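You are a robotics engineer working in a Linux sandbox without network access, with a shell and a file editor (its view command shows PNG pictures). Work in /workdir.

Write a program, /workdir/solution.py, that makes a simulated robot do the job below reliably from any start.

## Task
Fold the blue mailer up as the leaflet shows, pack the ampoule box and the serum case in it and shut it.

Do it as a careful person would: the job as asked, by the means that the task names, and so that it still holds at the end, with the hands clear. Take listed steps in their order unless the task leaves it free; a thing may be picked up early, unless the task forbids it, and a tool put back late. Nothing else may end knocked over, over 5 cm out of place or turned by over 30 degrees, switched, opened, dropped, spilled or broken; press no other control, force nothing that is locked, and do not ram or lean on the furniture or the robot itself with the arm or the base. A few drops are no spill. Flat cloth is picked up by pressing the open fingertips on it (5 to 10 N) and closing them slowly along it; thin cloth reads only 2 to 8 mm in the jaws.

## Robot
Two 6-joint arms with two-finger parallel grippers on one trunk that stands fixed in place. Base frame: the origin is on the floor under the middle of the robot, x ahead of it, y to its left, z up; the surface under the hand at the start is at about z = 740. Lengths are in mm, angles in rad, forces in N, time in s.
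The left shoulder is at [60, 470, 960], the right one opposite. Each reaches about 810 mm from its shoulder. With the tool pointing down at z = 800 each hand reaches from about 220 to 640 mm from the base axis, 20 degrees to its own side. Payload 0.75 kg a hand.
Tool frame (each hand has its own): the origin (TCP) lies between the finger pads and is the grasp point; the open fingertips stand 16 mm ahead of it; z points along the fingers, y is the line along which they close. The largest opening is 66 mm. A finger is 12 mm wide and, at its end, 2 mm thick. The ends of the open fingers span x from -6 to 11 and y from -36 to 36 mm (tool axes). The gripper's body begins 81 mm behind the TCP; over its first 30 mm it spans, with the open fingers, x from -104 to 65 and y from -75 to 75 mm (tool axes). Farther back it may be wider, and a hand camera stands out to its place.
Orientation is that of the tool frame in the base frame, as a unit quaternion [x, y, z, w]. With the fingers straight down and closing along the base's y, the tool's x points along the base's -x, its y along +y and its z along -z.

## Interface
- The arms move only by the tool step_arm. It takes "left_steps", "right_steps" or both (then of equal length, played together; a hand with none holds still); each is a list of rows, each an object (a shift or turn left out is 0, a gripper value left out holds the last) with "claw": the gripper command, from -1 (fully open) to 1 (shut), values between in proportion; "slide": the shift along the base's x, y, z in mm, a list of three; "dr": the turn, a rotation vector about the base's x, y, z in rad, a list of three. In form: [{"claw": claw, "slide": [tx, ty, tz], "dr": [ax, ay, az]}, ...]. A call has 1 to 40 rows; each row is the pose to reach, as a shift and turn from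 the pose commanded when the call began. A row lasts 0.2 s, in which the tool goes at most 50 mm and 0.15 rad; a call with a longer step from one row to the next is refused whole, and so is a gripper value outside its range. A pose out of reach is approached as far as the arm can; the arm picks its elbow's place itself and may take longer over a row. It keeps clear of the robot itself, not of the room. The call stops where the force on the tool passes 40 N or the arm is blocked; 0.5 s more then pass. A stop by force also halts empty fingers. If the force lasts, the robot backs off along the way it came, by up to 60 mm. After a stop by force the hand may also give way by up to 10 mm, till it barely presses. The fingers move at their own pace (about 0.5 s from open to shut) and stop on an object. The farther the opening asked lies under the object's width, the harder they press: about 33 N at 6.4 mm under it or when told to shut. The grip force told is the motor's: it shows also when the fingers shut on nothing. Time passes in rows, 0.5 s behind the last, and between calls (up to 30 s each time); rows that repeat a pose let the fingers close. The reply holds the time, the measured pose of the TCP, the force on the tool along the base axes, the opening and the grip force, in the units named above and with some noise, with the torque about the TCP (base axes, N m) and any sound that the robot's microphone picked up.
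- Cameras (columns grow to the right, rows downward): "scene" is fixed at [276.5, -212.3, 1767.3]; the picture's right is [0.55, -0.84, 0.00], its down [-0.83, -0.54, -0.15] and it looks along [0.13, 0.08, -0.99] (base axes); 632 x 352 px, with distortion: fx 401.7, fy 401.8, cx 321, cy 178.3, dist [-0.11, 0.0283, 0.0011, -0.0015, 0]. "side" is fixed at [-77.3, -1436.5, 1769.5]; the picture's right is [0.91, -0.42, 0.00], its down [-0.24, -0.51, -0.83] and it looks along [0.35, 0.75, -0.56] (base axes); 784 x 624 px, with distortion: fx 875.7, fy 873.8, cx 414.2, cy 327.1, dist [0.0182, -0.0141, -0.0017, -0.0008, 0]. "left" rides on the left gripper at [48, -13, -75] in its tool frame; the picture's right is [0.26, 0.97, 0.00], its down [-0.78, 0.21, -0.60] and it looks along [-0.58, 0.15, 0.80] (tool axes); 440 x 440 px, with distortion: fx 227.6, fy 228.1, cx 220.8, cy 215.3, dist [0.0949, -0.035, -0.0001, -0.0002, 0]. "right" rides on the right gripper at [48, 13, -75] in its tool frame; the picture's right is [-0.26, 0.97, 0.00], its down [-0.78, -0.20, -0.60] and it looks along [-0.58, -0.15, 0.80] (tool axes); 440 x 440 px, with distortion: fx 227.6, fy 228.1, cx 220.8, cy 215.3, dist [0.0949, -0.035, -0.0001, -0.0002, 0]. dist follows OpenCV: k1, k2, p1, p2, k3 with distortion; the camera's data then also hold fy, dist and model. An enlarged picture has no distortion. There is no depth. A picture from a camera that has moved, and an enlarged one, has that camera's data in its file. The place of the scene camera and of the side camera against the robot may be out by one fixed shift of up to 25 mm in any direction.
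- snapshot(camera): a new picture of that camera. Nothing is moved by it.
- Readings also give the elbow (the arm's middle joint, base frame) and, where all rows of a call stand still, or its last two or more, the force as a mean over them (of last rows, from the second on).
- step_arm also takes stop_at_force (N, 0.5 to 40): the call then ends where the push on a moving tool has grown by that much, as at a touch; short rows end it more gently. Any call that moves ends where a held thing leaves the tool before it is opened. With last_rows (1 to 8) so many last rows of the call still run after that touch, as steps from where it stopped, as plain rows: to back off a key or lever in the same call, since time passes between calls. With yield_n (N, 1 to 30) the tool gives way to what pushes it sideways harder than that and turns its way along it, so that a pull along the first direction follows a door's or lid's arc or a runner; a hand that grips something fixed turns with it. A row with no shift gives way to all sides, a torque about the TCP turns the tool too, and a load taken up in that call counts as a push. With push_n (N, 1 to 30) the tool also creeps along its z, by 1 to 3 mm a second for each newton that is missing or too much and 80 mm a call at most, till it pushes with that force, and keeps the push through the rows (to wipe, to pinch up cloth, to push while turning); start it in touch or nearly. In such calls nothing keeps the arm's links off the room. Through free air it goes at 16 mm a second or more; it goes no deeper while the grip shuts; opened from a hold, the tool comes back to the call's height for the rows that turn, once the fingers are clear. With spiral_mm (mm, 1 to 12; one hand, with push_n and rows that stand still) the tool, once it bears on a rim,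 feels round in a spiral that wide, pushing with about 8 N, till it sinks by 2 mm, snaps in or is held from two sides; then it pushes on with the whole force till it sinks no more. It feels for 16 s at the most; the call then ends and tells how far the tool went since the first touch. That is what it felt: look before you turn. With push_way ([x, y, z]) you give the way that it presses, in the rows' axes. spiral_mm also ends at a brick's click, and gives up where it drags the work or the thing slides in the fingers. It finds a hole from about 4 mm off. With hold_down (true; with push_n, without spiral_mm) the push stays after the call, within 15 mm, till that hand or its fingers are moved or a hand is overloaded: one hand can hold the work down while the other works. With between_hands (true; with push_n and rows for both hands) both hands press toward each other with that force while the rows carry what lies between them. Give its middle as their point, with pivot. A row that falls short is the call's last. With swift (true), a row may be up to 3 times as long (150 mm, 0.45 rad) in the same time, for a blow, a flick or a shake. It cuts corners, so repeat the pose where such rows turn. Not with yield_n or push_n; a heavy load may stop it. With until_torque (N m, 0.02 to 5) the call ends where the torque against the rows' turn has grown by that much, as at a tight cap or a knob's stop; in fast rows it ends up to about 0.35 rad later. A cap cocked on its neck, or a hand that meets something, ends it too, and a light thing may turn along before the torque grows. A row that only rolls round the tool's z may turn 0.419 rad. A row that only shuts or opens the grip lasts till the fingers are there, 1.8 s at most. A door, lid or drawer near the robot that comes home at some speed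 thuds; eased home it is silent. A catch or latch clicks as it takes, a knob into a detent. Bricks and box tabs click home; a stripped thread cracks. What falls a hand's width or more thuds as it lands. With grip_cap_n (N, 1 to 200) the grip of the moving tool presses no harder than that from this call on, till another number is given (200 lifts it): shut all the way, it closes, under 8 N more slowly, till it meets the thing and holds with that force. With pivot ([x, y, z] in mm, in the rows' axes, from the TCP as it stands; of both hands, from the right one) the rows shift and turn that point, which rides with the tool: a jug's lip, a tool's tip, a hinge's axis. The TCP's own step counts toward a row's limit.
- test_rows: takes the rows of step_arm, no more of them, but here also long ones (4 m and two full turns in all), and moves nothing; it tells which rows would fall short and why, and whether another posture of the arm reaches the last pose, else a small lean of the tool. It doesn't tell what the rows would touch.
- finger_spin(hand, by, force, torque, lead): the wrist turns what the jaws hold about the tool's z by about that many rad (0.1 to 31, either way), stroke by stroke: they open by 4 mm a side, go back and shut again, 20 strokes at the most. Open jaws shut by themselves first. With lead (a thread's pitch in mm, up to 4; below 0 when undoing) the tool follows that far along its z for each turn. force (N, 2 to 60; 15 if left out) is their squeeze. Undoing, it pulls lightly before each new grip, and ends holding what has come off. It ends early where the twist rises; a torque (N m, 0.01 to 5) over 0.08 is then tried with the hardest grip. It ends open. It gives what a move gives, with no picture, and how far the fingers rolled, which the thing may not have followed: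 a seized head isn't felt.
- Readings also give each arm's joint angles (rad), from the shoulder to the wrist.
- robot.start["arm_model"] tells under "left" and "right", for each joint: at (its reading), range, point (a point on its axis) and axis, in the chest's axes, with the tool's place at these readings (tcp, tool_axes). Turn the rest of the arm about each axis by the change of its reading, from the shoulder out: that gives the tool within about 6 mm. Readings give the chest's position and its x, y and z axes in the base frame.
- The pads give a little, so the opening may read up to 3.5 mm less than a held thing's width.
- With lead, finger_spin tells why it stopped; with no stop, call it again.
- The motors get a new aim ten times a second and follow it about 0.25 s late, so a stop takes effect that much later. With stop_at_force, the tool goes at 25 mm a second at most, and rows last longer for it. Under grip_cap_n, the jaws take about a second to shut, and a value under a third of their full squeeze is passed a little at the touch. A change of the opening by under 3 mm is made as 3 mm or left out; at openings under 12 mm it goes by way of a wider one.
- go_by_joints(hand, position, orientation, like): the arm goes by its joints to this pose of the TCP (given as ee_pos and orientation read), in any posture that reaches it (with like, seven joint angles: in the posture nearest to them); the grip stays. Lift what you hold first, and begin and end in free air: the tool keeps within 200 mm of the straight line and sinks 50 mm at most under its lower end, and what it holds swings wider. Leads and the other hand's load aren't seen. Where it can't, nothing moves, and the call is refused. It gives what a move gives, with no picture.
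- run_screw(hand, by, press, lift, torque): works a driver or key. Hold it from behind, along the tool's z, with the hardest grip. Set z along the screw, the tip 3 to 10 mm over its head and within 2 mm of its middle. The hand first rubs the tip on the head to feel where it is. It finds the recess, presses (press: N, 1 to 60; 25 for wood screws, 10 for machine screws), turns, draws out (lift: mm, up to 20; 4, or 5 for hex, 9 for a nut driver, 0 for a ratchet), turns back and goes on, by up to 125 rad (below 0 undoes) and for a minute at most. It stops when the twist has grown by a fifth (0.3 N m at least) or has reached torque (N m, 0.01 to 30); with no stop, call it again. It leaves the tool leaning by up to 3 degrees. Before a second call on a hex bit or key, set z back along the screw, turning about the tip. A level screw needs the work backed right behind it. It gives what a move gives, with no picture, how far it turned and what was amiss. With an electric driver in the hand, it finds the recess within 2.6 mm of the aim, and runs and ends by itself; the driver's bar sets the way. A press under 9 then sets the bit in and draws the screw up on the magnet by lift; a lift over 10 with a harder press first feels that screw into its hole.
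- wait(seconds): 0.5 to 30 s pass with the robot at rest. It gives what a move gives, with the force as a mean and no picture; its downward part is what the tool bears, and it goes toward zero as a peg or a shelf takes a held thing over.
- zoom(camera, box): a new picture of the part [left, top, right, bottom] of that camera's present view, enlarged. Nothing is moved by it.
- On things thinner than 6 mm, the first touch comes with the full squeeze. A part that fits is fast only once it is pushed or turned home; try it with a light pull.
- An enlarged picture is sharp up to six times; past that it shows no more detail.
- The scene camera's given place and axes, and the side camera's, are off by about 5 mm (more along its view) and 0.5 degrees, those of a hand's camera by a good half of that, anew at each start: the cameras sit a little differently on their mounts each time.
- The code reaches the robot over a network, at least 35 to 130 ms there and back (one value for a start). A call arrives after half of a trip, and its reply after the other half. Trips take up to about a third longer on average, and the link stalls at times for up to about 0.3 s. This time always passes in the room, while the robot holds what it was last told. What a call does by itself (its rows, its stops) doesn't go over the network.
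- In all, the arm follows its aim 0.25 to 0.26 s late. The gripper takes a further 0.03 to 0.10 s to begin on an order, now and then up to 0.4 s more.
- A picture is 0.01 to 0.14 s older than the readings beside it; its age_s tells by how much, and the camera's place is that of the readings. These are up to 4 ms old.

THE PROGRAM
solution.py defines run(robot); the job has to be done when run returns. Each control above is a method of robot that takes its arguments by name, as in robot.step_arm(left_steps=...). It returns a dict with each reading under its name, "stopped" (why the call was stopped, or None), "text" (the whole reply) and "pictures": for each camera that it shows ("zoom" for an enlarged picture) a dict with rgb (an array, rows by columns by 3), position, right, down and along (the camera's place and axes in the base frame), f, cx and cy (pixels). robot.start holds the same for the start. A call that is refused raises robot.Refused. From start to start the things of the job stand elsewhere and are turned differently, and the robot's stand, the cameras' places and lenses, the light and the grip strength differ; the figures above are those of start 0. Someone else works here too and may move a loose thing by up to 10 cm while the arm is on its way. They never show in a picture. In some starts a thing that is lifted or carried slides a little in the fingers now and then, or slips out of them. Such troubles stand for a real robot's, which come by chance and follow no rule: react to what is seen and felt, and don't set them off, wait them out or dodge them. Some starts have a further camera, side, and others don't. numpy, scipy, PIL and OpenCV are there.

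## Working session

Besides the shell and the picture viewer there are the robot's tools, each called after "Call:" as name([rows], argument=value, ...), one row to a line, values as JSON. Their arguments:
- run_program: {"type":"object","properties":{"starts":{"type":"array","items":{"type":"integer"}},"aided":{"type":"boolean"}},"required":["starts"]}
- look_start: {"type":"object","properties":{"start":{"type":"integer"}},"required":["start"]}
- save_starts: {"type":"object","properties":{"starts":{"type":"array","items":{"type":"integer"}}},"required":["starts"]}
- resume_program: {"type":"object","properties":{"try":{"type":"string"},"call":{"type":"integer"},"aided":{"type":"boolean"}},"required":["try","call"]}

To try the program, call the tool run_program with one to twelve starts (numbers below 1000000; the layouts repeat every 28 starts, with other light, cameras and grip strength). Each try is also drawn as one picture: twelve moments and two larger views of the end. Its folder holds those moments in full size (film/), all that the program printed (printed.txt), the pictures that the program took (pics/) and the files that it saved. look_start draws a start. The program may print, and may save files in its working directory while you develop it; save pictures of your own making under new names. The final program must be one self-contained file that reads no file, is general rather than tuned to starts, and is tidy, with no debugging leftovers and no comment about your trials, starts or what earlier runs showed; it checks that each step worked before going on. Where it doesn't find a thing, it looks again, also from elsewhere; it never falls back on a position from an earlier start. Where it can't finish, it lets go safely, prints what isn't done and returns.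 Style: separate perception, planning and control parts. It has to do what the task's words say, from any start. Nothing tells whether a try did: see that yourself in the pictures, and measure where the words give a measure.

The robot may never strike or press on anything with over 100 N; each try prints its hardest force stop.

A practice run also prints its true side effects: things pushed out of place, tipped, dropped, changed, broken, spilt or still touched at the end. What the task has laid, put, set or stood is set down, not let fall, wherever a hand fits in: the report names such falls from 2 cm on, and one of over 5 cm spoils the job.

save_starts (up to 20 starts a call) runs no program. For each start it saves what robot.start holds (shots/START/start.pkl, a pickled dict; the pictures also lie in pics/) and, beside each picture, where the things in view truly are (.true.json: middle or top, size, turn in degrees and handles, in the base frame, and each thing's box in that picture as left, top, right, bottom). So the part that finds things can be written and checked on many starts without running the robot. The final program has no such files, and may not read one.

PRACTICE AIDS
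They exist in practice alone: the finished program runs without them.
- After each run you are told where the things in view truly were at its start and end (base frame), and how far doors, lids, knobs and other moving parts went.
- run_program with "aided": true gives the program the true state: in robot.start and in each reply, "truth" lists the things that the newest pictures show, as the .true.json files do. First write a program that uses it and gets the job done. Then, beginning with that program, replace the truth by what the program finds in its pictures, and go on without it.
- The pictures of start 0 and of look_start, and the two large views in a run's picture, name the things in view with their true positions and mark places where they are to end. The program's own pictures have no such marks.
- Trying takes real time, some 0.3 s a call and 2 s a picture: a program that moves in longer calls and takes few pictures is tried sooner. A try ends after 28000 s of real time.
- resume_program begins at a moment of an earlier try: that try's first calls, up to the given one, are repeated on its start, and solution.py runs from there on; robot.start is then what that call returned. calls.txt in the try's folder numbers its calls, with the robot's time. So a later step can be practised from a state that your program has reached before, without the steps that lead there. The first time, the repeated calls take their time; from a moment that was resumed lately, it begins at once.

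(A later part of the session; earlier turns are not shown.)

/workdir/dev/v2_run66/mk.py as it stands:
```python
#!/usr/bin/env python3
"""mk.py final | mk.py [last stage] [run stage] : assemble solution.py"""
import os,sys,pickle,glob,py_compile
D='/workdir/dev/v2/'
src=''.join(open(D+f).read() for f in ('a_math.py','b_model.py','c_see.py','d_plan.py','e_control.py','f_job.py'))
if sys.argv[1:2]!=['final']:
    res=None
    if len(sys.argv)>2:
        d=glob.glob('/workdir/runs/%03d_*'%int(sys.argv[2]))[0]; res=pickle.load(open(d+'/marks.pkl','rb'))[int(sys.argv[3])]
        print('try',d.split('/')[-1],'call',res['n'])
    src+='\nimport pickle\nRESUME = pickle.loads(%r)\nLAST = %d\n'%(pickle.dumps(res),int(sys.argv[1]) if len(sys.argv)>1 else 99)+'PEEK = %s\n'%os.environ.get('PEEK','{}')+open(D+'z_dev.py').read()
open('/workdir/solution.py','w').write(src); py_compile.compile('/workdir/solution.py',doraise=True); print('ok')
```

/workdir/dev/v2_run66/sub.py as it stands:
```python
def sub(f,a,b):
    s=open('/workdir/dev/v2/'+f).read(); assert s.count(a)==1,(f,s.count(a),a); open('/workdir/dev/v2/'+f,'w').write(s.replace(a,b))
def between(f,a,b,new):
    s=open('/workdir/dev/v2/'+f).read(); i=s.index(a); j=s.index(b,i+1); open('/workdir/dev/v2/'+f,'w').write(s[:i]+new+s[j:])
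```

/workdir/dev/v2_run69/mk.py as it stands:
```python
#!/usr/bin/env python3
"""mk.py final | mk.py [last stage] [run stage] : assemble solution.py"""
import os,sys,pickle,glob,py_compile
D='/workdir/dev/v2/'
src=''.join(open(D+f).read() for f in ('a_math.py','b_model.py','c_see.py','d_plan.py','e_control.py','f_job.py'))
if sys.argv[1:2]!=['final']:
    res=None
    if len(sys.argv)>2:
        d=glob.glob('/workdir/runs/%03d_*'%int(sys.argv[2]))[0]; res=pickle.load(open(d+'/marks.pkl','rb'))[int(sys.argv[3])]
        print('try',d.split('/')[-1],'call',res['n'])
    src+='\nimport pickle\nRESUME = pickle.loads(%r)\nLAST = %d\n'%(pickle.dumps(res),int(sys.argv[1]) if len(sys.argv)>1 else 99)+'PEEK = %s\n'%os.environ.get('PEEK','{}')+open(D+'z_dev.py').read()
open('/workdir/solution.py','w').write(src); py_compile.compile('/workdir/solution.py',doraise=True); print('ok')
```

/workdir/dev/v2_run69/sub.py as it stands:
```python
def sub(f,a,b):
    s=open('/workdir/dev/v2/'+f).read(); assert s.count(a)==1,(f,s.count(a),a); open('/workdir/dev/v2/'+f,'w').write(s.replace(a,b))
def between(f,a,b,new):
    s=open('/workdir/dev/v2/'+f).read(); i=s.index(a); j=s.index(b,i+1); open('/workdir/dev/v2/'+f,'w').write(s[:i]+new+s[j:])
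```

```bash
cd /workdir/dev/v2; cat c_see.py; cat dry.py; cat lg.sh; cat t_reach.py
```

```text
# ====================================================================== perception

TABLE_SPAN = ((110.0, 740.0), (-620.0, 420.0))


class Camera:
    """One picture with its lens and the place that the robot tells for it."""

    def __init__(self, pic):
        self.rgb = pic['rgb']
        self.T = frame(Rot.from_matrix(np.column_stack([pic['right'], pic['down'], pic['along']])).as_matrix(), pic['position'])
        self.K = np.array([[pic['f'], 0, pic['cx']], [0, pic.get('fy', pic['f']), pic['cy']], [0, 0, 1.0]])
        self.dist = np.array(pic.get('dist', np.zeros(5)), float)
        self.size = np.array(self.rgb.shape[1::-1])

    def pixels(self, seen):
        """Where points, given in the camera's frame, lie in the picture."""
        z = np.maximum(seen[:, 2], 1e-3)
        x, y = np.clip(seen[:, 0] / z, -4, 4), np.clip(seen[:, 1] / z, -4, 4)
        k1, k2, p1, p2, k3 = self.dist
        r2 = np.minimum(x * x + y * y, 2.2)
        g = 1 + r2 * (k1 + r2 * (k2 + r2 * k3))
        u = x * g + 2 * p1 * x * y + p2 * (r2 + 2 * x * x)
        v = y * g + p1 * (r2 + 2 * y * y) + 2 * p2 * x * y
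        return np.column_stack([self.K[0, 0] * u + self.K[0, 2], self.K[1, 1] * v + self.K[1, 2]])

    def project(self, pts, eye):
        return self.pixels(apply(inv(eye), pts))

    def rays(self, px, eye):
        flat = cv2.undistortPoints(np.asarray(px, float).reshape(-1, 1, 2), self.K, self.dist).reshape(-1, 2)
        return np.column_stack([flat, np.ones(len(flat))]) @ eye[:3, :3].T

    def box_round(self, pts, eye):
        """The part of the picture (left, top, right, bottom) that holds the points."""
        px = self.project(pts, eye)
        low = np.clip(np.floor(px.min(0)), 0, self.size - 24)
        return [int(k) for k in (*low, *np.clip(np.ceil(px.max(0)), low + 24, self.size))]


def on_plane(origin, rays, z):
    return origin + rays * ((z - origin[2]) / np.minimum(rays[:, 2], -1e-3))[:, None]


def sample(image, px):
    px = np.asarray(px, np.float32)
    return cv2.remap(image, px[..., 0], px[..., 1], cv2.INTER_LINEAR, borderMode=cv2.BORDER_CONSTANT, borderValue=np.nan)


def blueness(rgb):
    return np.log((rgb[..., 2] + 8) / (rgb[..., 0] + 8))


def table_colour(cams):
    """The bare table's colour in one camera's pictures of the flat blank."""
    found = []
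    for cam in cams:
        px = np.mgrid[2:cam.size[0]:3, 2:cam.size[1]:3].reshape(2, -1).T
        at = on_plane(cam.T[:3, 3], cam.rays(px, cam.T), TABLE_Z)
        px = px[(np.abs(at[:, 0] - 420) < 200) & (np.abs(at[:, 1] + 100) < 420)]
        found.append(cam.rgb[px[:, 1], px[:, 0]].astype(float))
    rgb = np.vstack(found)
    rgb = rgb[rgb.max(1) > 0.5 * np.percentile(rgb.max(1), 90)]
    bare = blueness(rgb) < np.percentile(blueness(rgb), 97) - 0.3
    return np.median(rgb[bare] if bare.sum() > 50 else rgb, axis=0)


class View:
    """A picture, balanced so that the table is grey, and prepared for finding blue borders and the things to pack."""

    def __init__(self, name, cam, grey, joints=None):
        self.name, self.cam, self.joints = name, cam, joints
        self.rgb = cv2.GaussianBlur(cam.rgb.astype(np.float32), (0, 0), 0.7) * (160 / grey).astype(np.float32)
        self.blue = blueness(self.rgb)
        dark = ((self.rgb.max(2) < 85) & (self.blue < 0.27)).astype(np.uint8)
        self.robot = cv2.dilate(cv2.morphologyEx(dark, cv2.MORPH_OPEN, np.ones((7, 7))), np.ones((5, 5))).astype(np.float32)

    def borders(self, mailer, eye, only=None):
        """The model's visible borders of blue: panel numbers, points on the flat blank, pixels, and normals out of the blue."""
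        cam, pick = self.cam, np.isin(EDGE_PANEL, [NAMES.index(name) for name in only or NAMES])
        frames = inv(eye) @ np.array(list(mailer.frames().values()))
        panel, flat = EDGE_PANEL[pick], EDGE_POINT[pick]
        at = np.einsum('nij,nj->ni', frames[panel, :3, :3], flat) + frames[panel, :3, 3]
        along = np.einsum('nij,nj->ni', frames[panel, :3, :3], EDGE_TANGENT[pick])
        px = cam.pixels(at)
        keep = (at[:, 2] > 20) & (np.hypot(at[:, 0], at[:, 1]) < 1.4 * at[:, 2]) & (px > 3).all(1) & (px < cam.size - 4).all(1)
        panel, flat, at, along, px = panel[keep], flat[keep], at[keep], along[keep], px[keep]
        across = np.cross(at, along)
        across /= np.linalg.norm(across, axis=1, keepdims=True)
        normal = cam.pixels(at + along * 0.2) - px
        normal = normal[:, ::-1] * [1, -1] / (np.linalg.norm(normal, axis=1, keepdims=True) + 1e-9)
        normal *= np.sign(((cam.pixels(at + across * 0.2) - px) * normal).sum(1))[:, None]
        pixel = np.maximum(at[:, 2] / cam.K[0, 0], 0.3)[:, None]
        kind, depth = mailer.cast(eye[:3, 3], np.vstack([at + across * pixel * k for k in (-2.0, -0.4, 0.4, 2.0)]) @ eye[:3, :3].T)
        blue, depth = kind.reshape(4, -1) == BLUE, depth.reshape(4, -1)
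        unhidden = np.minimum(depth[1], depth[2]) > 1 - 6 / np.linalg.norm(at, axis=1)
        keep = (blue[0] == blue[1]) & (blue[2] == blue[3]) & (blue[1] != blue[2]) & unhidden
        normal *= np.where(blue[1], 1, -1)[:, None]
        return panel[keep], flat[keep], px[keep], normal[keep]

    def match(self, px, normal, reach):
        """How far along each normal the blue ends, whether such an end is seen, and whether the point is in plain view."""
        if not len(px):
            return np.zeros(0), np.zeros(0, bool), np.zeros(0, bool)
        s = np.arange(-reach - 3, reach + 3.1, 0.5)
        at = px[:, None] + normal[:, None] * s[None, :, None]
        blue, robot = sample(self.blue, at), sample(self.robot, at)
        fall = np.nan_to_num(blue[:, :-6] - blue[:, 6:])
        fall[(blue[:, :-6] < 0.3) | (blue[:, 6:] > 0.38) | ~(robot[:, 6:] < 0.5)] = 0
        i = np.clip(np.argmax(fall * (1 - 0.4 * (s[3:-3] / (reach + 1)) ** 2), axis=1), 3, fall.shape[1] - 4)
        rows = np.arange(len(px))[:, None]
        window = i[:, None] + 3 + np.arange(-5, 6)
        step = np.maximum(np.nan_to_num(blue[rows, window[:, :-1]] - blue[rows, window[:, 1:]]), 0) ** 2
        where = (step * (s[window[:, :-1]] + 0.25)).sum(1) / (step.sum(1) + 1e-9)
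        return where, fall[rows[:, 0], i] > 0.18, robot[:, len(s) // 2] < 0.5

    def paints(self):
        """For each thing to pack, the pixels that have its own colour: green or orange."""
        r, g, b = np.moveaxis(np.log(self.rgb + 8), 2, 0)
        return {'ampoule box': (g - r > 0.12) & (g - b > 0.1),
                'serum case': (r - g > 0.22) & (r - b > 0.42) & (g - b < 2.2 * (r - g)) & (self.rgb[..., 0] > 110)}

    def evidence(self, name):
        """For each pixel: 1 if it looks like the thing, -1 if it looks like something else, 0 if the robot hides it."""
        bright = self.rgb.mean(2)
        out = np.clip((-self.blue - 0.05) / 0.04 + np.maximum(bright - 170, 0) / 20, -1, 1)
        out[(bright < 105) & (self.blue < 0.27)] = 0
        for thing, paint in self.paints().items():
            out[paint] = 1 if thing == name else -1
        return out


class TableMap:
    """A picture as seen from straight above, on a level plane."""
    PITCH = 3.0

    def __init__(self, view, eye, z):
        (x0, x1), (y0, y1) = TABLE_SPAN
        self.origin, self.view, self.eye, self.z = np.array([x0, y0]), view, eye, z
        self.x, self.y = np.meshgrid(np.arange(x0, x1, self.PITCH), np.arange(y0, y1, self.PITCH))
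        pts = np.column_stack([self.x.ravel(), self.y.ravel(), np.full(self.x.size, z)])
        self.px = view.cam.project(pts, eye).reshape(*self.x.shape, 2)

    def of(self, image):
        return np.nan_to_num(sample(image.astype(np.float32), self.px))

    def cells(self, pts):
        """The cells that the points hide from the eye."""
        return (on_plane(self.eye[:3, 3], pts - self.eye[:3, 3], self.z)[:, :2] - self.origin) / self.PITCH

    def best(self, values):
        i = np.unravel_index(np.argmax(values), values.shape)
        return float(values[i]), self.x[i], self.y[i]


def fit_borders(views, state, spread, reaches, only=None):
    """Parameters x with state(x) = (mailer, camera poses) that lay the model's borders on the pictures' borders.

    Returns x, its standard errors, and for each view and panel the counts of border points in plain view and of those that fit."""
    def relative(x):
        mailer, eyes = state(x)
        return np.array([inv(eye) for eye in eyes])[:, None] @ np.array(list(mailer.frames().values()))

    x, spread = np.zeros(len(spread)), np.asarray(spread, float)
    for reach in reaches:
        (mailer, eyes), frames = state(x), relative(x)
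        slopes = np.array([(relative(x + d * 1e-3) - frames) / 1e-3 for d in np.diag(spread)])
        counts, r, J = np.zeros((len(views), len(NAMES), 2)), [], []
        for k, (view, eye) in enumerate(zip(views, eyes)):
            panel, flat, px, normal = view.borders(mailer, eye, only)
            where, seen, plain = view.match(px, normal, reach)
            np.add.at(counts[k], panel, np.column_stack([plain | seen, seen & (np.abs(where) < 1.8)]))
            panel, flat = panel[seen], np.column_stack([flat[seen], np.ones(seen.sum())])
            at = np.einsum('nij,nj->ni', frames[k, panel, :3], flat)
            lever = np.column_stack([((view.cam.pixels(at + d * 0.01) - px[seen]) * normal[seen]).sum(1) / 0.01 for d in np.eye(3)])
            r.append(-where[seen])
            J.append(np.einsum('ni,pnij,nj->np', lever, slopes[:, k, panel, :3], flat))
        r, J, z, dz = np.concatenate(r), np.vstack(J), x / spread, np.zeros(len(x))
        for soft in np.geomspace(reach / 2, max(0.7, reach / 8), 5):
            w = 0.5 / (1 + ((r + J @ dz) / soft) ** 2) ** 2 / max(1.0, soft) ** 2
            H = J.T @ (J * w[:, None]) + np.eye(len(x))
            dz = -np.linalg.solve(H, J.T @ (w * r) + z)
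        x = (z + dz) * spread
    return x, np.sqrt(np.diag(np.linalg.inv(H))) * spread, counts


def climb(value, x, steps, rounds=4):
    """A local maximum of value(x), found by ever smaller steps along each axis."""
    best = value(x)
    for scale in 0.5 ** np.arange(rounds):
        moves = np.vstack([np.diag(steps), -np.diag(steps)]) * scale
        for _ in range(12):
            values = [value(x + move) for move in moves]
            if max(values) <= best:
                break
            best, x = max(values), x + moves[np.argmax(values)]
    return x, best


class Silhouettes:
    """Judges where a block lies by how well its outline covers what looks like the thing in each picture."""

    def __init__(self, views, eyes, name, mailer, middle, radius=110):
        self.parts = []
        for view, eye in zip(views, eyes):
            left, top, right, bottom = view.cam.box_round(middle + Block.CORNERS * [2 * radius, 2 * radius, 60], eye)
            evidence = view.evidence(name)[top:bottom, left:right]
            px = np.mgrid[top:bottom, left:right][::-1].reshape(2, -1).T
            rays = view.cam.rays(px, eye)
            _, depth = mailer.cast(eye[:3, 3], rays)
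            hidden = np.isfinite(depth) & (eye[2, 3] + np.minimum(depth, 1e4) * rays[:, 2] > middle[2] + 4)
            evidence[hidden.reshape(evidence.shape)] = 0
            area = (np.linalg.norm(eye[:3, 3] - middle) / view.cam.K[0, 0]) ** 2
            self.parts.append((view.cam, eye, np.array([left, top]), evidence * area * (1.0 if view.name in HANDS else 0.4)))

    def cover(self, block):
        """The areas inside the outline that speak for and against the block."""
        total = np.zeros(2)
        for cam, eye, corner, evidence in self.parts:
            outline = cv2.convexHull(((cam.project(block.corners(), eye) - corner) * 8).astype(np.int32))
            inside = evidence[cv2.fillConvexPoly(np.zeros(evidence.shape, np.uint8), outline, 1, shift=3) > 0]
            total += inside[inside > 0].sum(), -inside[inside < 0].sum()
        return total

    def value(self, block):
        return self.cover(block) @ [1, -1]


def crease_ways(name):
    """The ways in which a crease may stand. Those of a side flap bend together, and it stays upright only with its tabs home."""
    if name.endswith('outer'):
        side = name.split()[0]
        pairs = [(0, upper) for upper in range(0, 30, 4)] + [(outer, upper) for outer in range(10, 72, 6) for upper in range(0, 130, 12)]
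        return [{name: outer, side + ' top': upper * share, side + ' inner': upper * (1 - share)}
                for outer, upper, share in [(*pair, 0.65) for pair in pairs] + [(90, 180, 0.5)]]
    low, high, step = {'back': (0, 98, 2.5), 'front': (0, 100, 5), 'lid': (-9, 94, 3), 'ear': (-42, 135, 6)}.get(name.split()[-1], (-15, 125, 5))
    return [{name: angle} for angle in np.arange(low, high, step)]


class Sight:
    """What is known from the pictures: the mailer, and the errors of the arms and of the cameras' mounts.

    An arm's errors are an offset and a gain for each joint's reading, and a shift of its shoulder."""
    ERRORS = [0.03, 0.01, 0.01, 0.05, 0.05, 0.05] + [0.008] * 6 + [3.0] * 3
    MIDDLE = np.array([0.9, 0.6, 1.4, 0.0, 1.1, 0.0])
    MOUNT = {'left': [2, 2, 4, 0.005, 0.005, 0.005], 'right': [2, 2, 4, 0.005, 0.005, 0.005], 'scene': [15, 15, 18, 0.01, 0.01, 0.01]}
    JITTER = np.array([0.5, 0.5, 0.5, 0.002, 0.002, 0.002])
    CREASES = [name for name in NAMES[1:] if not name.endswith('top')]

    def __init__(self):
        self.mailer = None
        self.grey = {}
        self.errors = {h: np.zeros(15) for h in HANDS}
        self.mount = {name: np.zeros(6) for name in self.MOUNT}

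    def joints(self, hand, readings, errors=None):
        offset, gain, _ = np.split((errors or self.errors)[hand], [6, 12])
        return readings + offset + gain * (readings - self.MIDDLE)

    def readings(self, hand, joints):
        offset, gain, _ = np.split(self.errors[hand], [6, 12])
        return (joints - offset + gain * self.MIDDLE) / (1 + gain)

    def tool(self, hand, readings, errors=None):
        """Where the tool truly is."""
        return shifted(ARMS[hand].forward(self.joints(hand, readings, errors)), (errors or self.errors)[hand][12:])

    def eye(self, view, errors=None, mount=None):
        """Where the camera truly stood."""
        T = view.cam.T @ nudge((mount or self.mount)[view.name])
        if view.name not in HANDS:
            return T
        return self.tool(view.name, view.joints, errors) @ inv(ARMS[view.name].forward(view.joints)) @ T

    def search(self, view, mailer, reach=2000, turn=180):
        """The mailer, folded as given, where its outline best covers blue within reach of its place, and the share that it covers."""
        table = TableMap(view, self.eye(view), TABLE_Z + BOARD)
        blue = table.of(np.where(view.robot > 0, 0, np.clip((view.blue - 0.3) / 0.1, -0.3, 1)))
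        allowed = (np.hypot(table.x - mailer.T[0, 3], table.y - mailer.T[1, 3]) < reach) & (table.x < 600)
        found, half = [], 110
        for yaw in heading(mailer.T) + np.arange(-turn, turn, 3):
< truncated lines 284-297 >
...   return self.mailer.moved(x), dict(zip(HANDS, x[3:33].reshape(2, 15))), dict(zip(self.MOUNT, x[33:].reshape(3, 6)))

        def state(x):
            mailer, errors, mount = split(x)
            return mailer, [self.eye(view, errors, mount) for view in views]

        spread = np.concatenate([[15, 15, 0.03], self.ERRORS, self.ERRORS, *self.MOUNT.values()])
        x, _, counts = fit_borders(views, state, spread, [36, 28, 20, 14, 10, 6, 4, 3, 3])
        shares = counts[..., 1].sum(1) / (counts[..., 0].sum(1) + 1)
        agree = min(shares[0], shares[-1], *(np.median(shares[[view.name == hand for view in views]]) for hand in HANDS)) > 0.6
        if agree:
            self.mailer, self.errors, self.mount = split(x)
        return agree

    def refine(self, views, mailer, slack, give, reaches, only=None):
        """Fits the mailer's place (within slack) and its creases (give: how far each may be off)."""
        eyes, n = [self.eye(view) for view in views], 3 + len(give)

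        def state(x):
            folded = mailer.moved(x).folded({name: mailer.angles[name] + d for name, d in zip(give, x[3:])})
            return folded, [eye @ nudge(x[n + 6 * k:]) for k, eye in enumerate(eyes)]

        spread = np.concatenate([[slack, slack, slack / 120], list(give.values()), np.tile(self.JITTER, len(views))])
        x, error, counts = fit_borders(views, state, spread, reaches, only)
        return Fit(state(x)[0], dict(zip(['x', 'y', 'yaw', *give], error)), counts.sum(0))

    def score(self, views, mailer, only, reach=4):
        """Border points that are seen where the model has them, less those that are missed."""
        total = 0.0
        for view in views:
            _, _, px, normal = view.borders(mailer, self.eye(view), only)
            where, seen, plain = view.match(px, normal, reach)
            total += (seen * (1.6 - (where / (reach + 1)) ** 2) - 0.6 * (plain | seen)).sum()
        return total

    def settle(self, views, mailer, doubts):
        """Fits the mailer from a guess; each doubt lists the ways in which some creases may stand, and the best is taken."""
        doubted = carried_by(name for ways in doubts for name in ways[0])
        sure = [name for name in NAMES if name not in doubted]
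        give = {name: 3.0 if abs(mailer.angles[name]) > 3 or name in doubted else 0.7 for name in self.CREASES}
        mailer = self.refine(views, mailer, 8, give, [18, 10, 5], sure).mailer
        for ways in doubts:
            moving = carried_by(ways[0])
            mailer = max((mailer.folded(way) for way in ways), key=lambda m: self.score(views, m, moving))
        return self.refine(views, mailer, 3, give, [8, 5, 3, 3])

    def doubt_misfits(self, views, fit):
        """Doubts the creases whose panels are not seen where the fit has them."""
        amiss = dict.fromkeys(name.replace('inner', 'outer') for name in self.CREASES if fit.amiss(name))
        return max(fit, self.settle(views, fit.mailer, [crease_ways(name) for name in amiss]), key=Fit.merit) if amiss else fit

    def regain(self, views, guess, doubts, table):
        """Seeks the mailer anew: it may have been pushed or turned, and its walls and lid may have sprung back."""
        stances = [{}]
        if guess.angles['right outer'] > 80:
            stances += [{'lid': angle} for angle in (0, 48, 90) if abs(angle - guess.angles['lid']) > 15]
        elif guess.angles['back'] > 10:
            stances += [{'back': angle} for angle in (5, 25, 45, 60, 75, 89)]
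        give = {name: 9.0 if guess.angles[name] > 10 else 1.0 for name in self.CREASES}
        starts = [self.search(table, guess.folded(stance), 150, 51)[0] for stance in stances]
        starts += [starts[0].moved([0, 0, rad(turn)]) for turn in (-9, 9)]
        fits = sorted((self.refine(views, start, 15, give, [24, 16, 10, 6, 4]) for start in starts), key=Fit.merit)
        return max((self.doubt_misfits(views, self.settle(views, fit.mailer, doubts)) for fit in fits[-3:]), key=Fit.merit)

    def follow(self, views, guess, doubts, whole_table):
        """As settle; where the mailer isn't as guessed, it is sought in the view that whole_table gives."""
        fit = self.settle(views, guess, doubts)
        if fit.share() < 0.62:
            fit = max(fit, self.regain(views, guess, doubts, whole_table()), key=Fit.merit)
        return self.doubt_misfits(views, fit)

    def spot(self, views, name):
        """The place on the table with most of the thing's colour, or None."""
        found = []
        for view in views:
            table = TableMap(view, self.eye(view), TABLE_Z + 15)
            paint = cv2.morphologyEx(table.of(view.paints()[name]), cv2.MORPH_OPEN, np.ones((2, 2)))
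            found.append(table.best(cv2.GaussianBlur(paint * (table.x < 680), (0, 0), 7)))
        amount, x, y = max(found)
        return np.array([x, y, TABLE_Z + 10]) if amount > 0.04 else None

    def block(self, views, name, near):
        """The thing as it lies near a place, flat or on its long side, or None."""
        length, width, height = GOODS[name]
        floor = TABLE_Z + BOARD * (self.mailer.distance(near[None] * [1, 1, 0] + UP * TABLE_Z)[0] < 1)
        judge, found = Silhouettes(views, [self.eye(view) for view in views], name, self.mailer, near), []
        for size, favour in (((length, width, height), 1.0), ((length, height, width), 0.93)):
            def block(x):
                return Block(lying(near[0] + x[0], near[1] + x[1], floor + size[2] / 2, x[2]), size)

            starts = sorted(itertools.product(*[range(-36, 37, 18)] * 2, range(0, 180, 20)), key=lambda x: -judge.value(block(x)))
            for start in starts[:3]:
                x, value = climb(lambda x: judge.value(block(x)), np.array(start, float), [8, 8, 8], 5)
                found.append((value * favour, block(x)))
        best = max(found, key=lambda pair: pair[0])[1]
        pro, contra = judge.cover(best)
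        return best if pro > 0.2 * length * width and contra < 0.3 * pro else None

    def slid(self, load, before, now):
        """How a load sits in the fingers now, told from the print on its top in two pictures of that hand; None if they don't match."""
        eye = inv(self.tool(before.name, before.joints)) @ self.eye(before)
        top = np.stack(np.meshgrid(np.linspace(-0.48, 0.48, 72), np.linspace(-0.46, 0.46, 38), 0.5), -1).reshape(-1, 3) * load.size
        old, new = (np.log(cv2.GaussianBlur(view.rgb.mean(2), (0, 0), 1.2) + 8) for view in (before, now))

        def moved(x):
            return nudge([x[0], 0, x[1], 0, 0, 0]) @ turn_about(load.T[:3, 3], EY, rad(x[2])) @ load.T

        def marks(image, x, blur):
            """The top as seen from straight above, without its shading."""
            face = sample(image, now.cam.project(apply(moved(x), top), eye).reshape(38, 72, 2))
            seen = np.isfinite(face)
            face = np.where(seen, face, face[seen].mean() if seen.any() else 0).astype(np.float32)
            face = (cv2.GaussianBlur(face, (0, 0), blur) - cv2.GaussianBlur(face, (0, 0), 3 * blur)) * seen
            return face.ravel() / (np.linalg.norm(face) + 0.5)

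        def mismatch(blur):
            known = marks(old, np.zeros(3), blur)
            return lambda x: -known @ marks(new, x, blur)

        def improved(x, cost, step):
            return minimize(cost, x, method='Nelder-Mead', options={'initial_simplex': x + np.vstack([np.zeros(3), np.diag([1, 1, 3])]) * step,
                                                                    'xatol': 0.1, 'fatol': 0.002}).x

        coarse, fine = mismatch(2.0), mismatch(0.8)
        starts = sorted(np.array(list(itertools.product(range(-20, 21, 4), range(-6, 13, 3), range(-40, 41, 8))), float), key=coarse)
        x = min((improved(x, fine, 1) for x in (np.zeros(3), *(improved(x, coarse, 2) for x in starts[:4]))), key=fine)
        return Block(moved(x), load.size) if fine(x) < -0.5 else None


class Fit:
    """A fitted mailer, with the standard errors and, for each panel, the counts of borders in view and of those that fit."""

    def __init__(self, mailer, error, counts):
        self.mailer, self.error, self.counts = mailer, error, counts

    def share(self, names=NAMES):
        shown, fitting = self.counts[[NAMES.index(name) for name in names]].sum(0)
        return fitting / (shown + 3)

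    def amiss(self, *names):
        shown, fitting = self.counts[[NAMES.index(name) for name in names]].sum(0)
        return shown > 12 and fitting < 0.45 * shown

    def sure(self, creases):
        return self.share() > 0.7 and all(self.error[name] < 1.5 and self.share(carried_by([name])) > 0.55 for name in creases)

    def merit(self):
        return self.counts.sum(0) @ [-0.4, 1]
"""kinematic dry run of the real program: reach, routes, clearances"""
import pickle, json, glob, sys, time, traceback
exec(''.join(open('/workdir/dev/v2/'+f).read() for f in ('a_math.py','b_model.py','c_see.py','d_plan.py','e_control.py','f_job.py')))
np.set_printoptions(precision=1, suppress=True, linewidth=200)
Rig.SAG=Rig.SAG*0; Rig.FRICTION=Rig.FRICTION*0; Rig.STIFFNESS=Rig.STIFFNESS*1e4
def where(): return '/'.join(f.name for f in traceback.extract_stack() if f.filename=='<string>' and f.name not in ('run','<lambda>','play','swing','perform','fold','act','work','approach'))
class Fake:
    Refused=KeyError
    def __init__(s,n):
        s.start=pickle.load(open(f'/workdir/shots/{n}/start.pkl','rb')); s.now=dict(s.start,text='heard: click'); s.calls=s.rows=s.pics=0; s.T={}; s.said=set()
        s.truth={}
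        for f in glob.glob(f'/workdir/shots/{n}/pics/*.true.json'):
            d=json.load(open(f))
            for t in (d if isinstance(d,list) else d.get('things',d)): s.truth[t['name']]=t
    def put(s,h,T):
        s.T[h]=T; q=posture(h,T); s.now=dict(s.now); s.now[h+'_ee_pos']=T[:3,3]; s.now[h+'_orientation']=Rot.from_matrix(T[:3,:3]).as_quat(); s.now[h+'_joint angles']=np.insert(q,2,0); return q
    def go_by_joints(s,hand,position,orientation,like): s.put(hand,frame(Rot.from_quat(orientation).as_matrix(),position)); return s.now
    def wait(s,seconds): return s.now
    def snapshot(s,camera): return s.start
    def step_arm(s,left_steps=None,right_steps=None,**k):
        s.calls+=1; S={h:v for h,v in (('left',left_steps),('right',right_steps)) if v}; T0=dict(s.T); n=len(next(iter(S.values()))); assert 0<n<=40; s.rows+=n
        w=dict(q4=9,limit=9,reach=999,hands=999,low=999,stand=999,jump=0)
        for i in range(n):
            for h,v in S.items():
                T=frame(spin(v[i]['dr'])@T0[h][:3,:3],T0[h][:3,3]+v[i]['slide']); d=gap(T,s.T[h]); assert d[0]<50 and d[1]<.15
                q0=np.delete(s.now[h+'_joint angles'],2); q=s.put(h,T)
                if 'claw' in v[i]:
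                    op=33*(1-v[i]['claw']); s.now[h+'_opening']=op if not('pick' in where() and op<48) else 50
                w['jump']=min(w['jump'],-np.abs(q-q0).max()); w['q4']=min(w['q4'],q[4]); w['limit']=min(w['limit'],ARMS[h].margin(q)); w['reach']=min(w['reach'],606-np.linalg.norm(ARMS[h].links(q)[1]-ARMS[h].shoulder))
                P=hull(T,s.now[h+'_opening']); w['low']=min(w['low'],apply(T,PALM)[:,2].min()-740); w['stand']=min(w['stand'],np.maximum(P[:,0]-185,P[:,2]-835).min())
            if i%3==0 or i==n-1: w['hands']=min(w['hands'],cKDTree(hull(s.T['left'],s.now['left_opening'])).query(hull(s.T['right'],s.now['right_opening']),distance_upper_bound=60)[0].min())
        bad=['%s %.2f'%(k,w[k]) for k,lim in dict(q4=.25,limit=.1,reach=10,hands=30,low=12,stand=12,jump=-.3).items() if w[k]<lim]
        if bad: s.say('%s %s'%(list(S),bad))
        return s.now
    def say(s,t):
        m='   %s: %s'%(where(),t)
        if m not in s.said and (not BRIEF or 'make_room' in m or 'pack' in m or '!' in m): print(m); s.said.add(m)
_route=Room.route
def route(self,a,b,op):
    p=_route(self,a,b,op); f=self.shortfall(np.vstack([a,p]),op)
    if f>0: R.say('route %s short %.0f'%(self.hand,f))
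    return p
Room.route=route
def survey(self):
    for h in HANDS: self.rig.anchor(h)
    t=R.truth['blue mailer']; self.sight.mailer=Mailer(lying(*t['centre'][:2],740,t['yaw']))
    for h in HANDS: survey_postures(h,self.sight.mailer)
    self.blocks={n:Block(lying(*R.truth[n]['centre'],R.truth[n]['yaw']),GOODS[n]) for n in GOODS}
def look(self,hand,parts=()):
    self.sight.mailer.angles={k:np.float64(v) for k,v in self.sight.mailer.angles.items()}; b=self.bench(hand); V=list(self.rig.room(hand).vantages(self.sight.mailer.middle([b.name(p) for p in parts] or ['base']))); R.pics+=2
    if len(V)<3: R.say('%s only %d vantages %s'%('!' if not V else '',len(V),parts))
    for T in V[:1]: self.rig.travel(hand,T,OPEN)
def find(self,name):
    for h,T in list(lookouts(HANDS if name=='ampoule box' else HANDS[::-1]))[:1]: self.rig.travel(h,T,OPEN)
    self.last=name; return self.blocks[name]
_sd=Job.set_down
Rig.view=lambda s,n:None; Sight.slid=lambda s,*a:None
def set_down(self,hand,place,height,*a):
    _sd(self,hand,place,height,*a); self.blocks[self.last]=Block(shifted(place,UP*9),GOODS[self.last]); R.say('carried '+self.last) if height<90 and BRIEF else 0
_work=Job.work
def work(self,hand,planner,outcome,*a):
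    _work(self,hand,planner,outcome,*a)
    if planner is plan_shove: self.blocks['ampoule box']=Block(self.sight.mailer.T@lying(-44,4,12,90),GOODS['ampoule box'])
_withdraw=Job.withdraw
def withdraw(self):
    if 'guarded' in where(): R.say('! '+self.trouble); traceback.print_exc(limit=-3) if not BRIEF else 0
    _withdraw(self)
Job.survey,Job.look,Job.find,Job.set_down,Job.work,Job.withdraw=survey,look,find,set_down,work,withdraw
Job.glance=lambda s:True; Job.inspect=lambda s,h,n,near:s.blocks[n]
starts=[int(a) for a in sys.argv[1:]]
for k,n in enumerate(starts):
    BRIEF=k>0; R=Fake(n); t=time.time(); print('start',n)
    if BRIEF:
        _st=getattr(Job,'_st',None) or Job.stages; Job._st=_st; Job.stages=lambda s:_st(s)[:2]+_st(s)[10:11]*0
    run(R); print('  calls',R.calls,'rows',R.rows,'pics',R.pics,'cpu %.0f'%(time.time()-t))
#!/bin/bash
# lg.sh run start first_stage [last_stage]
f=$(ls -d /workdir/runs/0*$1_start$2)/log.txt; a=$3; b=$(( ${4:-$3} + 1 ))
sed "s/np.float64//g" $f | awk -v a=$a -v b=$b '/^== /{s=$2} s>=a && s<b' | cut -c1-${W:-200}
exec(''.join(open('/workdir/dev/v2/'+f).read() for f in ('a_math.py','b_model.py','c_see.py','d_plan.py')))
np.set_printoptions(precision=2, suppress=True, linewidth=200)
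for hand in HANDS:
  for outer,upper in ((30,15),(35,17),(45,17),(45,35),(48,100)):
    m=Mailer(lying(383,-56,740,-87)).folded({'back':88,'front':87,hand+' outer':outer,hand+' top':upper*.65,hand+' inner':upper*.35})
    try: plan=plan_roll_side(Bench(hand,m))
    except Exception as e: print(hand,outer,upper,repr(e)); continue
    print(hand,outer,upper,[np.round([min(ease(hand,[T]),1) for T in s.poses[:4]],1).tolist() for s in plan], apply(inv(m.T),plan[0].poses[0][:3,3]), ARMS[hand].solutions(plan[0].poses[0])[:1])
```

```bash
cd /workdir/dev/v2; for s in 1 2 3 4 5 6 7 8 10 11 12 0; do echo "start $s"; W=150 ./lg.sh 69 $s 7 | grep -A1 -B1 -E "cinch|trims" | grep -v '^--' | sed -E 's/ v[0-9] sh .* at / at /' | head -9; done
```

```text
start 1
start 2
 393 look l at 376 -55 -87 err 0.6 1.8 -0.6 front=55/54 back=51/50
 393 > left cinch 
 407 look r at 375 -55 -87 err -0.7 1.2 -0.9 front=90/90 back=88/89 RW=12/12 RO=38/? RI=22/21
 419 look r at 376 -55 -87 err -0.9 1.4 -0.9 front=90/91 back=89/90 RW=-3/-2 RO=38/? RI=22/21
 419 > left trims from opening 19.2
 423 look r at 376 -54 -87 err -0.6 2.3 -0.7 front=87/88 back=90/90 RW=-2/-2 RO=29/? RI=44/21
start 3
 368 look l at 382 -58 -88 err 3.1 -2.1 -0.1 front=56/56 back=51/50
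 368 > left cinch 
 380 look r at 383 -58 -88 err 3.1 -1.6 -0.3 front=88/88 back=89/90 *LBE=103/109 RW=12/12 RO=40/? RI=23
start 4
 375 look l at 375 -52 -88 err -2.7 2.2 0.5 front=55/55 back=49/48
 375 > left cinch 
 387 look r at 378 -50 -87 err -1.4 3.7 0.5 front=74/73 back=91/92 RW=19/19 RO=43/? RI=18/15
 397 look l at 378 -51 -87 err -2.4 1.9 0.8 front=68/68 back=61/61 *RBE=87/73
 397 > left cinch 
 409 look r at 379 -51 -87 err -1.3 3.4 0.6 front=72/71 back=91/92 RW=19/19 RO=38/? RI=17/15
 419 look l at 378 -51 -87 err -2.2 2.8 0.7 front=69/68 back=61/61 *RBE=88/73
 419 > left cinch 
 431 look r at 379 -50 -87 err -2.1 3.8 0.7 front=70/69 back=91/92 *LBE=119/114 RW=19/19 RO=35/? RI=18/
start 5
 376 look l at 379 -53 -88 err 2.8 3.2 0.1 front=55/54 back=51/51
 376 > left cinch 
 388 look r at 381 -53 -88 err 5.3 3.0 0.0 front=90/90 back=86/86 *LFE=100/115 RW=12/11 RO=35/? RI=26/2
 398 look r at 382 -53 -88 err 5.1 2.3 0.1 front=91/91 back=86/87 *LFE=101/117 RW=-2/-2 RO=35/? RI=25/2
 398 > left trims from opening 19.1
 401 look r at 382 -52 -88 err 5.0 3.1 0.1 front=88/88 back=90/90 *LFE=101/114 RW=-2/-2 RO=35/? RI=25/2
start 6
 402 look l at 383 -50 -87 err -0.5 -1.7 -0.2 front=57/56 back=50/49
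 402 > left cinch 
 414 look r at 384 -50 -88 err 0.7 -2.3 -0.5 front=89/88 back=91/91 *LBE=103/111 RW=13/13 RO=44/? RI=17
 424 look r at 385 -50 -87 err 0.5 -1.8 -0.4 front=89/89 back=90/92 *LBE=104/112 RW=-2/-2 RO=44/? RI=16
 424 > left trims from opening 18.5
 428 look r at 385 -49 -87 err 0.7 -2.5 -0.3 front=85/85 back=88/89 RW=-2/-2 RO=43/? RI=17/16
start 7
 389 look l at 383 -59 -88 err 5.8 4.3 0.6 front=57/57 back=52/50 *RI=22/16
 389 > left cinch 
 403 look r at 383 -58 -89 err 5.0 4.8 0.4 front=77/76 back=92/92 *LBE=100/115 RW=16/16 RO=44/? RI=16/1
 413 look l at 383 -59 -88 err 5.4 4.2 0.5 front=70/69 back=62/62
 413 > left cinch 
 427 look r at 383 -58 -89 err 5.4 4.7 0.4 front=71/70 back=92/92 *LBE=100/115 RW=15/16 RO=37/? RI=16/1
 437 look l at 384 -57 -88 err 5.3 4.7 0.5 front=69/68 back=61/60
 437 > left cinch 
 451 look r at 385 -57 -89 err 5.8 5.3 0.4 front=86/86 back=92/92 *LFE=100/110 RW=15/16 RO=35/? RI=18/1
start 8
 374 look l at 377 -56 -88 err 2.4 0.2 -0.2 front=56/55 back=52/50
 374 > left cinch 
 386 look r at 379 -56 -89 err 2.5 0.4 -0.6 front=90/90 back=90/91 *LFE=100/115 *LBE=100/111 RW=11/13 R
 396 look r at 379 -55 -89 err 3.3 0.8 -0.6 front=90/90 back=90/91 *LFE=100/117 *LBE=100/112 RW=-3/-2 R
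 396 > left trims from opening 18.9
 400 look r at 379 -55 -89 err 2.1 0.7 -0.5 front=87/86 back=89/90 *LFE=100/114 *LBE=100/112 RW=-3/-2 R
start 10
 406 look l at 379 -61 -88 err 5.7 4.0 -0.0 front=56/55 back=49/48
 406 > left cinch 
 418 look r at 379 -62 -88 err 5.2 3.2 -0.1 front=88/87 back=93/92 *LFE=-1/107 RW=20/21 RO=41/? RI=17/1
 428 look r at 380 -61 -88 err 6.0 2.5 0.3 front=88/88 back=91/92 *LFE=-0/108 RW=-3/-4 RO=40/? RI=18/15
 428 > left trims from opening 19.0
 432 look r at 380 -61 -88 err 5.2 2.8 0.3 front=87/86 back=87/88 *LFE=1/106 RW=-3/-4 RO=41/? RI=17/15
 448 look l at 380 -59 -88 err 5.2 4.6 0.4 front=68/68 back=60/60
 448 > left cinch 
 462 look r at 381 -60 -88 err 6.0 2.8 0.3 front=72/72 back=92/92 RW=-3/-3 RO=35/? RI=19/15
start 11
 423 look l at 378 -58 -85 err 3.5 1.1 -0.4 front=57/56 back=50/50
 423 > left cinch 
 438 look r at 378 -57 -86 err 4.5 1.7 -0.6 front=90/91 back=90/90 *LFE=101/110 RW=15/14 RO=37/? RI=21/
 450 look r at 380 -57 -85 err 4.0 1.3 -0.4 front=91/91 back=90/91 *LFE=101/110 RW=-2/-3 RO=38/? RI=20/
 450 > left trims from opening 18.5
 456 look r at 380 -56 -85 err 4.3 1.7 -0.4 front=87/87 back=90/90 *LFE=102/108 RW=-2/-3 RO=37/? RI=21/
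 472 look l at 381 -57 -85 err 4.5 1.4 -0.3 front=69/68 back=62/61
 472 > left cinch 
 484 look r at 380 -56 -85 err 3.3 1.9 -0.4 front=76/75 back=92/92 RW=-2/-3 RO=35/? RI=20/18
start 12
 369 look l at 380 -60 -87 err 3.4 4.4 1.0 front=56/56 back=51/50
 369 > left cinch 
 381 look r at 381 -59 -87 err 2.9 4.8 0.8 front=90/90 back=91/91 *LFE=100/115 *LBE=101/111 RW=12/12 RO
 391 look r at 382 -58 -87 err 3.5 4.6 0.1 front=90/91 back=91/91 *LFE=100/116 *LBE=102/112 RW=-2/-2 RO
 391 > left trims from opening 18.5
 395 look r at 382 -59 -87 err 3.6 4.3 0.1 front=87/87 back=88/90 *LFE=100/113 *LBE=102/110 RW=-2/-2 RO
start 0
 388 look l at 381 -56 -86 err -3.1 0.8 0.5 front=55/55 back=50/48
 388 > left cinch 
 400 look r at 381 -55 -86 err -3.7 1.6 0.4 front=86/86 back=88/89 RW=13/13 RO=36/? RI=17/16
 426 look l at 385 -54 -85 err -3.3 1.1 0.5 front=68/67 back=60/60
 426 > left cinch 
 437 look r at 385 -54 -86 err -3.3 1.5 0.4 front=81/80 back=91/92 *LBE=103/109 RW=-2/-2 RO=34/? RI=18/
 437 > left trims from opening 19.8
 440 look r at 385 -54 -86 err -3.4 0.6 0.4 front=83/82 back=87/88 RW=-2/-2 RO=34/? RI=18/16
 440 > left trims from opening 19.8
```

```bash
cd /workdir/dev/v2; cat > /tmp/e.py <<'EOF'
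from sub import *
sub('mk.py', "d=glob.glob('/workdir/runs/%03d_*'%int(sys.argv[2]))[0]", "r,_,s=sys.argv[2].partition(':'); d=glob.glob('/workdir/runs/%03d_*%s'%(int(r),'start'+s if s else ''))[0]")
EOF
PYTHONPATH=. python3 /tmp/e.py; PEEK="{'plans':{'plan_cinch':[2,3,4,5]},'every':3,'parts':['front','back'],'cam':'side','w':90,'until':1000}" ./mk.py 7 69:4 7; grep -n "cinch" -A0 /workdir/runs/069_start4/strokes.txt | head -8;  grep -n "cinch" -A0 /workdir/runs/069_start8/strokes.txt | head -8; W=170 ./lg.sh 69 4 7 | head -12; ls /workdir/runs/069_start4/pics | grep side | head -2
```

```text
try 069_start4 call 345
ok
137:377 l cinch/work 0 tcp [-88.9  23.7  92.8] off [-1.1 -1.1 -3.1] F [-6.  -5.6  3.6] op 65.8 other 20
138:378 l cinch/work 1 tcp [-87.8  23.2  81.7] off [2.1 0.3 3.2] F [0.6 0.8 5.9] op 65.5 other 19
139:379 l cinch/work 2 tcp [-84.8 -14.2  80.8] off [ 5.3  0.  10.3] F [-0.7 -1.8 10.9] op 63.8 other 19
140:380 l cinch/work 3 tcp [-85.5 -21.4  71.7] off [ 6.3 -2.2 11.5] F [1.3 0.6 9.4] op 64.4 other 21
141:381 l cinch/work 4 tcp [-64.6  -6.3  62.8] off [12.3  0.9 26.8] F [ 2.5  0.5 21.7] op 21.0 other 19
142:382 r cinch/release 0 tcp [ 32.1 -23.1 137.7] off [-2.6  0.4 -0.5] F [ 1.  -0.5 -4.5] op 43.7 other 22
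--
146:399 l cinch/work 0 tcp [-87.7   9.9  91.3] off [-0.5 -0.9 -2.3] F [-5.5 -6.1  4. ] op 66.1 other 22
132:376 l cinch/work 0 tcp [-87.3  24.3  95.7] off [-0.4  1.6 -0.2] F [-4.6 -5.5  3.2] op 65.7 other 21
133:377 l cinch/work 1 tcp [-86.9  22.4  83.4] off [2.2 1.6 5.1] F [0.1 1.8 7.2] op 65.7 other 20
134:378 l cinch/work 2 tcp [-84.6 -14.5  81.2] off [ 4.6 -2.  10.2] F [-0.9 -2.3  9.5] op 64.5 other 19
135:379 l cinch/work 3 tcp [-85.3 -19.4  72.6] off [ 5.6 -1.9 12.2] F [ 0.4 -1.5 11.6] op 64.8 other 19
136:380 l cinch/work 4 tcp [-62.6  -6.2  63.8] off [14.3  1.1 28.3] F [-3.7 -7.7 23.4] op 18.6 other 18
137:381 r cinch/release 0 tcp [ 32.4 -23.2 136.5] off [-1.7  0.5 -1.6] F [-0.4 -0.3 -4.9] op 43.8 other 22
== 7 folding the right wall (call 345, t 740)
 348 > left holds floor end
 355 look r v2 sh 0.87 0.72~0.7 at 375 -54 -87 err -1.6 2.5 0.6 RO=-1/? RI=14/12
 355 > right raise_side 
 365 look r v2 sh 0.91 0.85~0.6 at 375 -54 -87 err -2.1 1.8 0.5 RO=52/50 RI=13/16
 368 > right holds floor middle
 375 look l v2 sh 0.95 0.93~0.7 0.93~0.4 at 375 -52 -88 err -2.7 2.2 0.5 front=55/55 back=49/48
 375 > left cinch 
 387 look r v2 sh 0.81 0.81~0.7 0.71~0.3 0.91~0.5 0.88~0.9 at 378 -50 -87 err -1.4 3.7 0.5 front=74/73 back=91/92 RW=19/19 RO=43/? RI=18/15
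 390 > right holds floor middle
 397 look l v2 sh 0.94 0.92~0.7 0.95~0.3 at 378 -51 -87 err -2.4 1.9 0.8 front=68/68 back=61/61 *RBE=87/73
 397 > left cinch 
000_side.json
000_side.png
```

Call:
resume_program(try="069_start4", call=345, aided=true)

```text
start 4: the program ran to its end; ended at 1001 s after 144 calls; force stops 0; side effects: none; picture: runs/070_start4/film.png
truly, at the start (base frame, mm): blue mailer middle [302.0, -129.0, 741.0], turned -106.0 degrees; ampoule box middle [429.0, 147.0, 749.0], turned -157.0 degrees; blue mailer inside top [306.0, -131.0, 743.0], turned -106.0 degrees; serum case middle [283.0, -424.0, 749.0], turned 45.0 degrees; blue mailer left outer wall middle [336.0, -10.0, 741.0], turned to -0.0 degrees (shut 90.0, open 0.0); blue mailer left front ear middle [249.0, 7.0, 741.0], turned to -0.0 degrees (shut 90.0, open 0.0); blue mailer left wall top middle [346.0, 22.0, 741.0], turned to 0.0 degrees (shut 90.0, open 0.0); blue mailer left inner wall middle [355.0, 54.0, 741.0], turned to 0.0 degrees (shut 90.0, open 0.0); blue mailer front wall middle [216.0, -105.0, 741.0], turned to 0.0 degrees (shut 90.0, open 0.0); blue mailer left back ear middle [419.0, -42.0, 741.0], turned to 0.0 degrees (shut 90.0, open 0.0); blue mailer right lid wing middle [444.0, -280.0, 741.0], turned to 0.0 degrees (shut 90.0, open 0.0); blue mailer right back ear middle [354.0, -266.0, 741.0], turned to 0.0 degrees (shut 90.0, open 0.0); blue mailer back wall middle [388.0, -154.0, 741.0], turned to -0.0 degrees (shut 90.0, open 0.0); blue mailer right inner wall middle [249.0, -313.0, 741.0], turned to 0.0 degrees (shut 90.0, open 0.0); blue mailer right wall top middle [258.0, -281.0, 741.0], turned to 0.0 degrees (shut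 90.0, open 0.0); blue mailer right outer wall middle [267.0, -249.0, 741.0], turned to -0.0 degrees (shut 90.0, open 0.0)
truly, at the end (base frame, mm): blue mailer middle [382.0, -55.0, 741.0], turned -88.0 degrees; ampoule box middle [559.0, 243.0, 749.0], turned -135.0 degrees; blue mailer inside top [386.0, -55.0, 743.0], turned -88.0 degrees; serum case middle [283.0, -424.0, 749.0], turned 45.0 degrees; blue mailer right front ear middle [340.0, -154.0, 778.0], turned to 75.0 degrees (shut 90.0, open 0.0); blue mailer front wall middle [312.0, -58.0, 770.0], turned to 68.0 degrees (shut 90.0, open 0.0); blue mailer lid middle [499.0, -50.0, 845.0], turned to -0.1 degrees (shut 90.0, open 0.0); blue mailer right back ear middle [437.0, -151.0, 779.0], turned to 73.0 degrees (shut 90.0, open 0.0); blue mailer back wall middle [456.0, -52.0, 768.0], turned to 61.0 degrees (shut 90.0, open 0.0); blue mailer right outer wall middle [387.0, -173.0, 760.0], turned to 37.4 degrees (shut 90.0, open 0.0); blue mailer right inner wall middle [389.0, -220.0, 807.0], turned to 5.7 degrees (shut 90.0, open 0.0); blue mailer right lid wing middle [505.0, -155.0, 845.0], turned to -3.5 degrees (shut 90.0, open 0.0); blue mailer right wall top middle [388.0, -199.0, 781.0], turned to 9.3 degrees (shut 90.0, open 0.0); blue mailer left front ear middle [332.0, 40.0, 778.0], turned to 74.2 degrees (shut 90.0, open 0.0); blue mailer tuck flap middle [540.0, -49.0, 919.0], turned to 0.1 degrees (shut 90.0, open 0.0); blue mailer left back ear middle [429.0, 42.0, 779.0], turned to 77.8 degrees (shut 90.0, open 0.0)
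truly, parts that move: blue mailer left outer wall turns from 90 (shut) to 0 (open) degrees: -0 at the start, -1.6 to 10.4 on the way, 0.2 at the end; blue mailer left front ear turns from 90 (shut) to 0 (open) degrees: -0 at the start, -0.3 to 145.1 on the way, 74.2 at the end; blue mailer left wall top turns from 90 (shut) to 0 (open) degrees: 0 at the start, -0.4 to 23.1 on the way, 4.8 at the end; blue mailer left inner wall turns from 90 (shut) to 0 (open) degrees: 0 at the start, 0 to 19.5 on the way, 4.1 at the end; blue mailer front wall turns from 90 (shut) to 0 (open) degrees: 0 at the start, 0 to 134.2 on the way, 68 at the end; blue mailer left back ear turns from 90 (shut) to 0 (open) degrees: 0 at the start, -0.4 to 152.1 on the way, 77.8 at the end; blue mailer right lid wing turns from 90 (shut) to 0 (open) degrees: 0 at the start, -6 to 45.9 on the way, -3.5 at the end; blue mailer right back ear turns from 90 (shut) to 0 (open) degrees: 0 at the start, -0.4 to 143.1 on the way, 73 at the end
 487 look r v2 sh 0.92 at 379 -54 -87 err -3.3 0.8 0.6
 488 > right holds floor middle
OUT OF TIME
end call 490 t 1001 cpu 37
```

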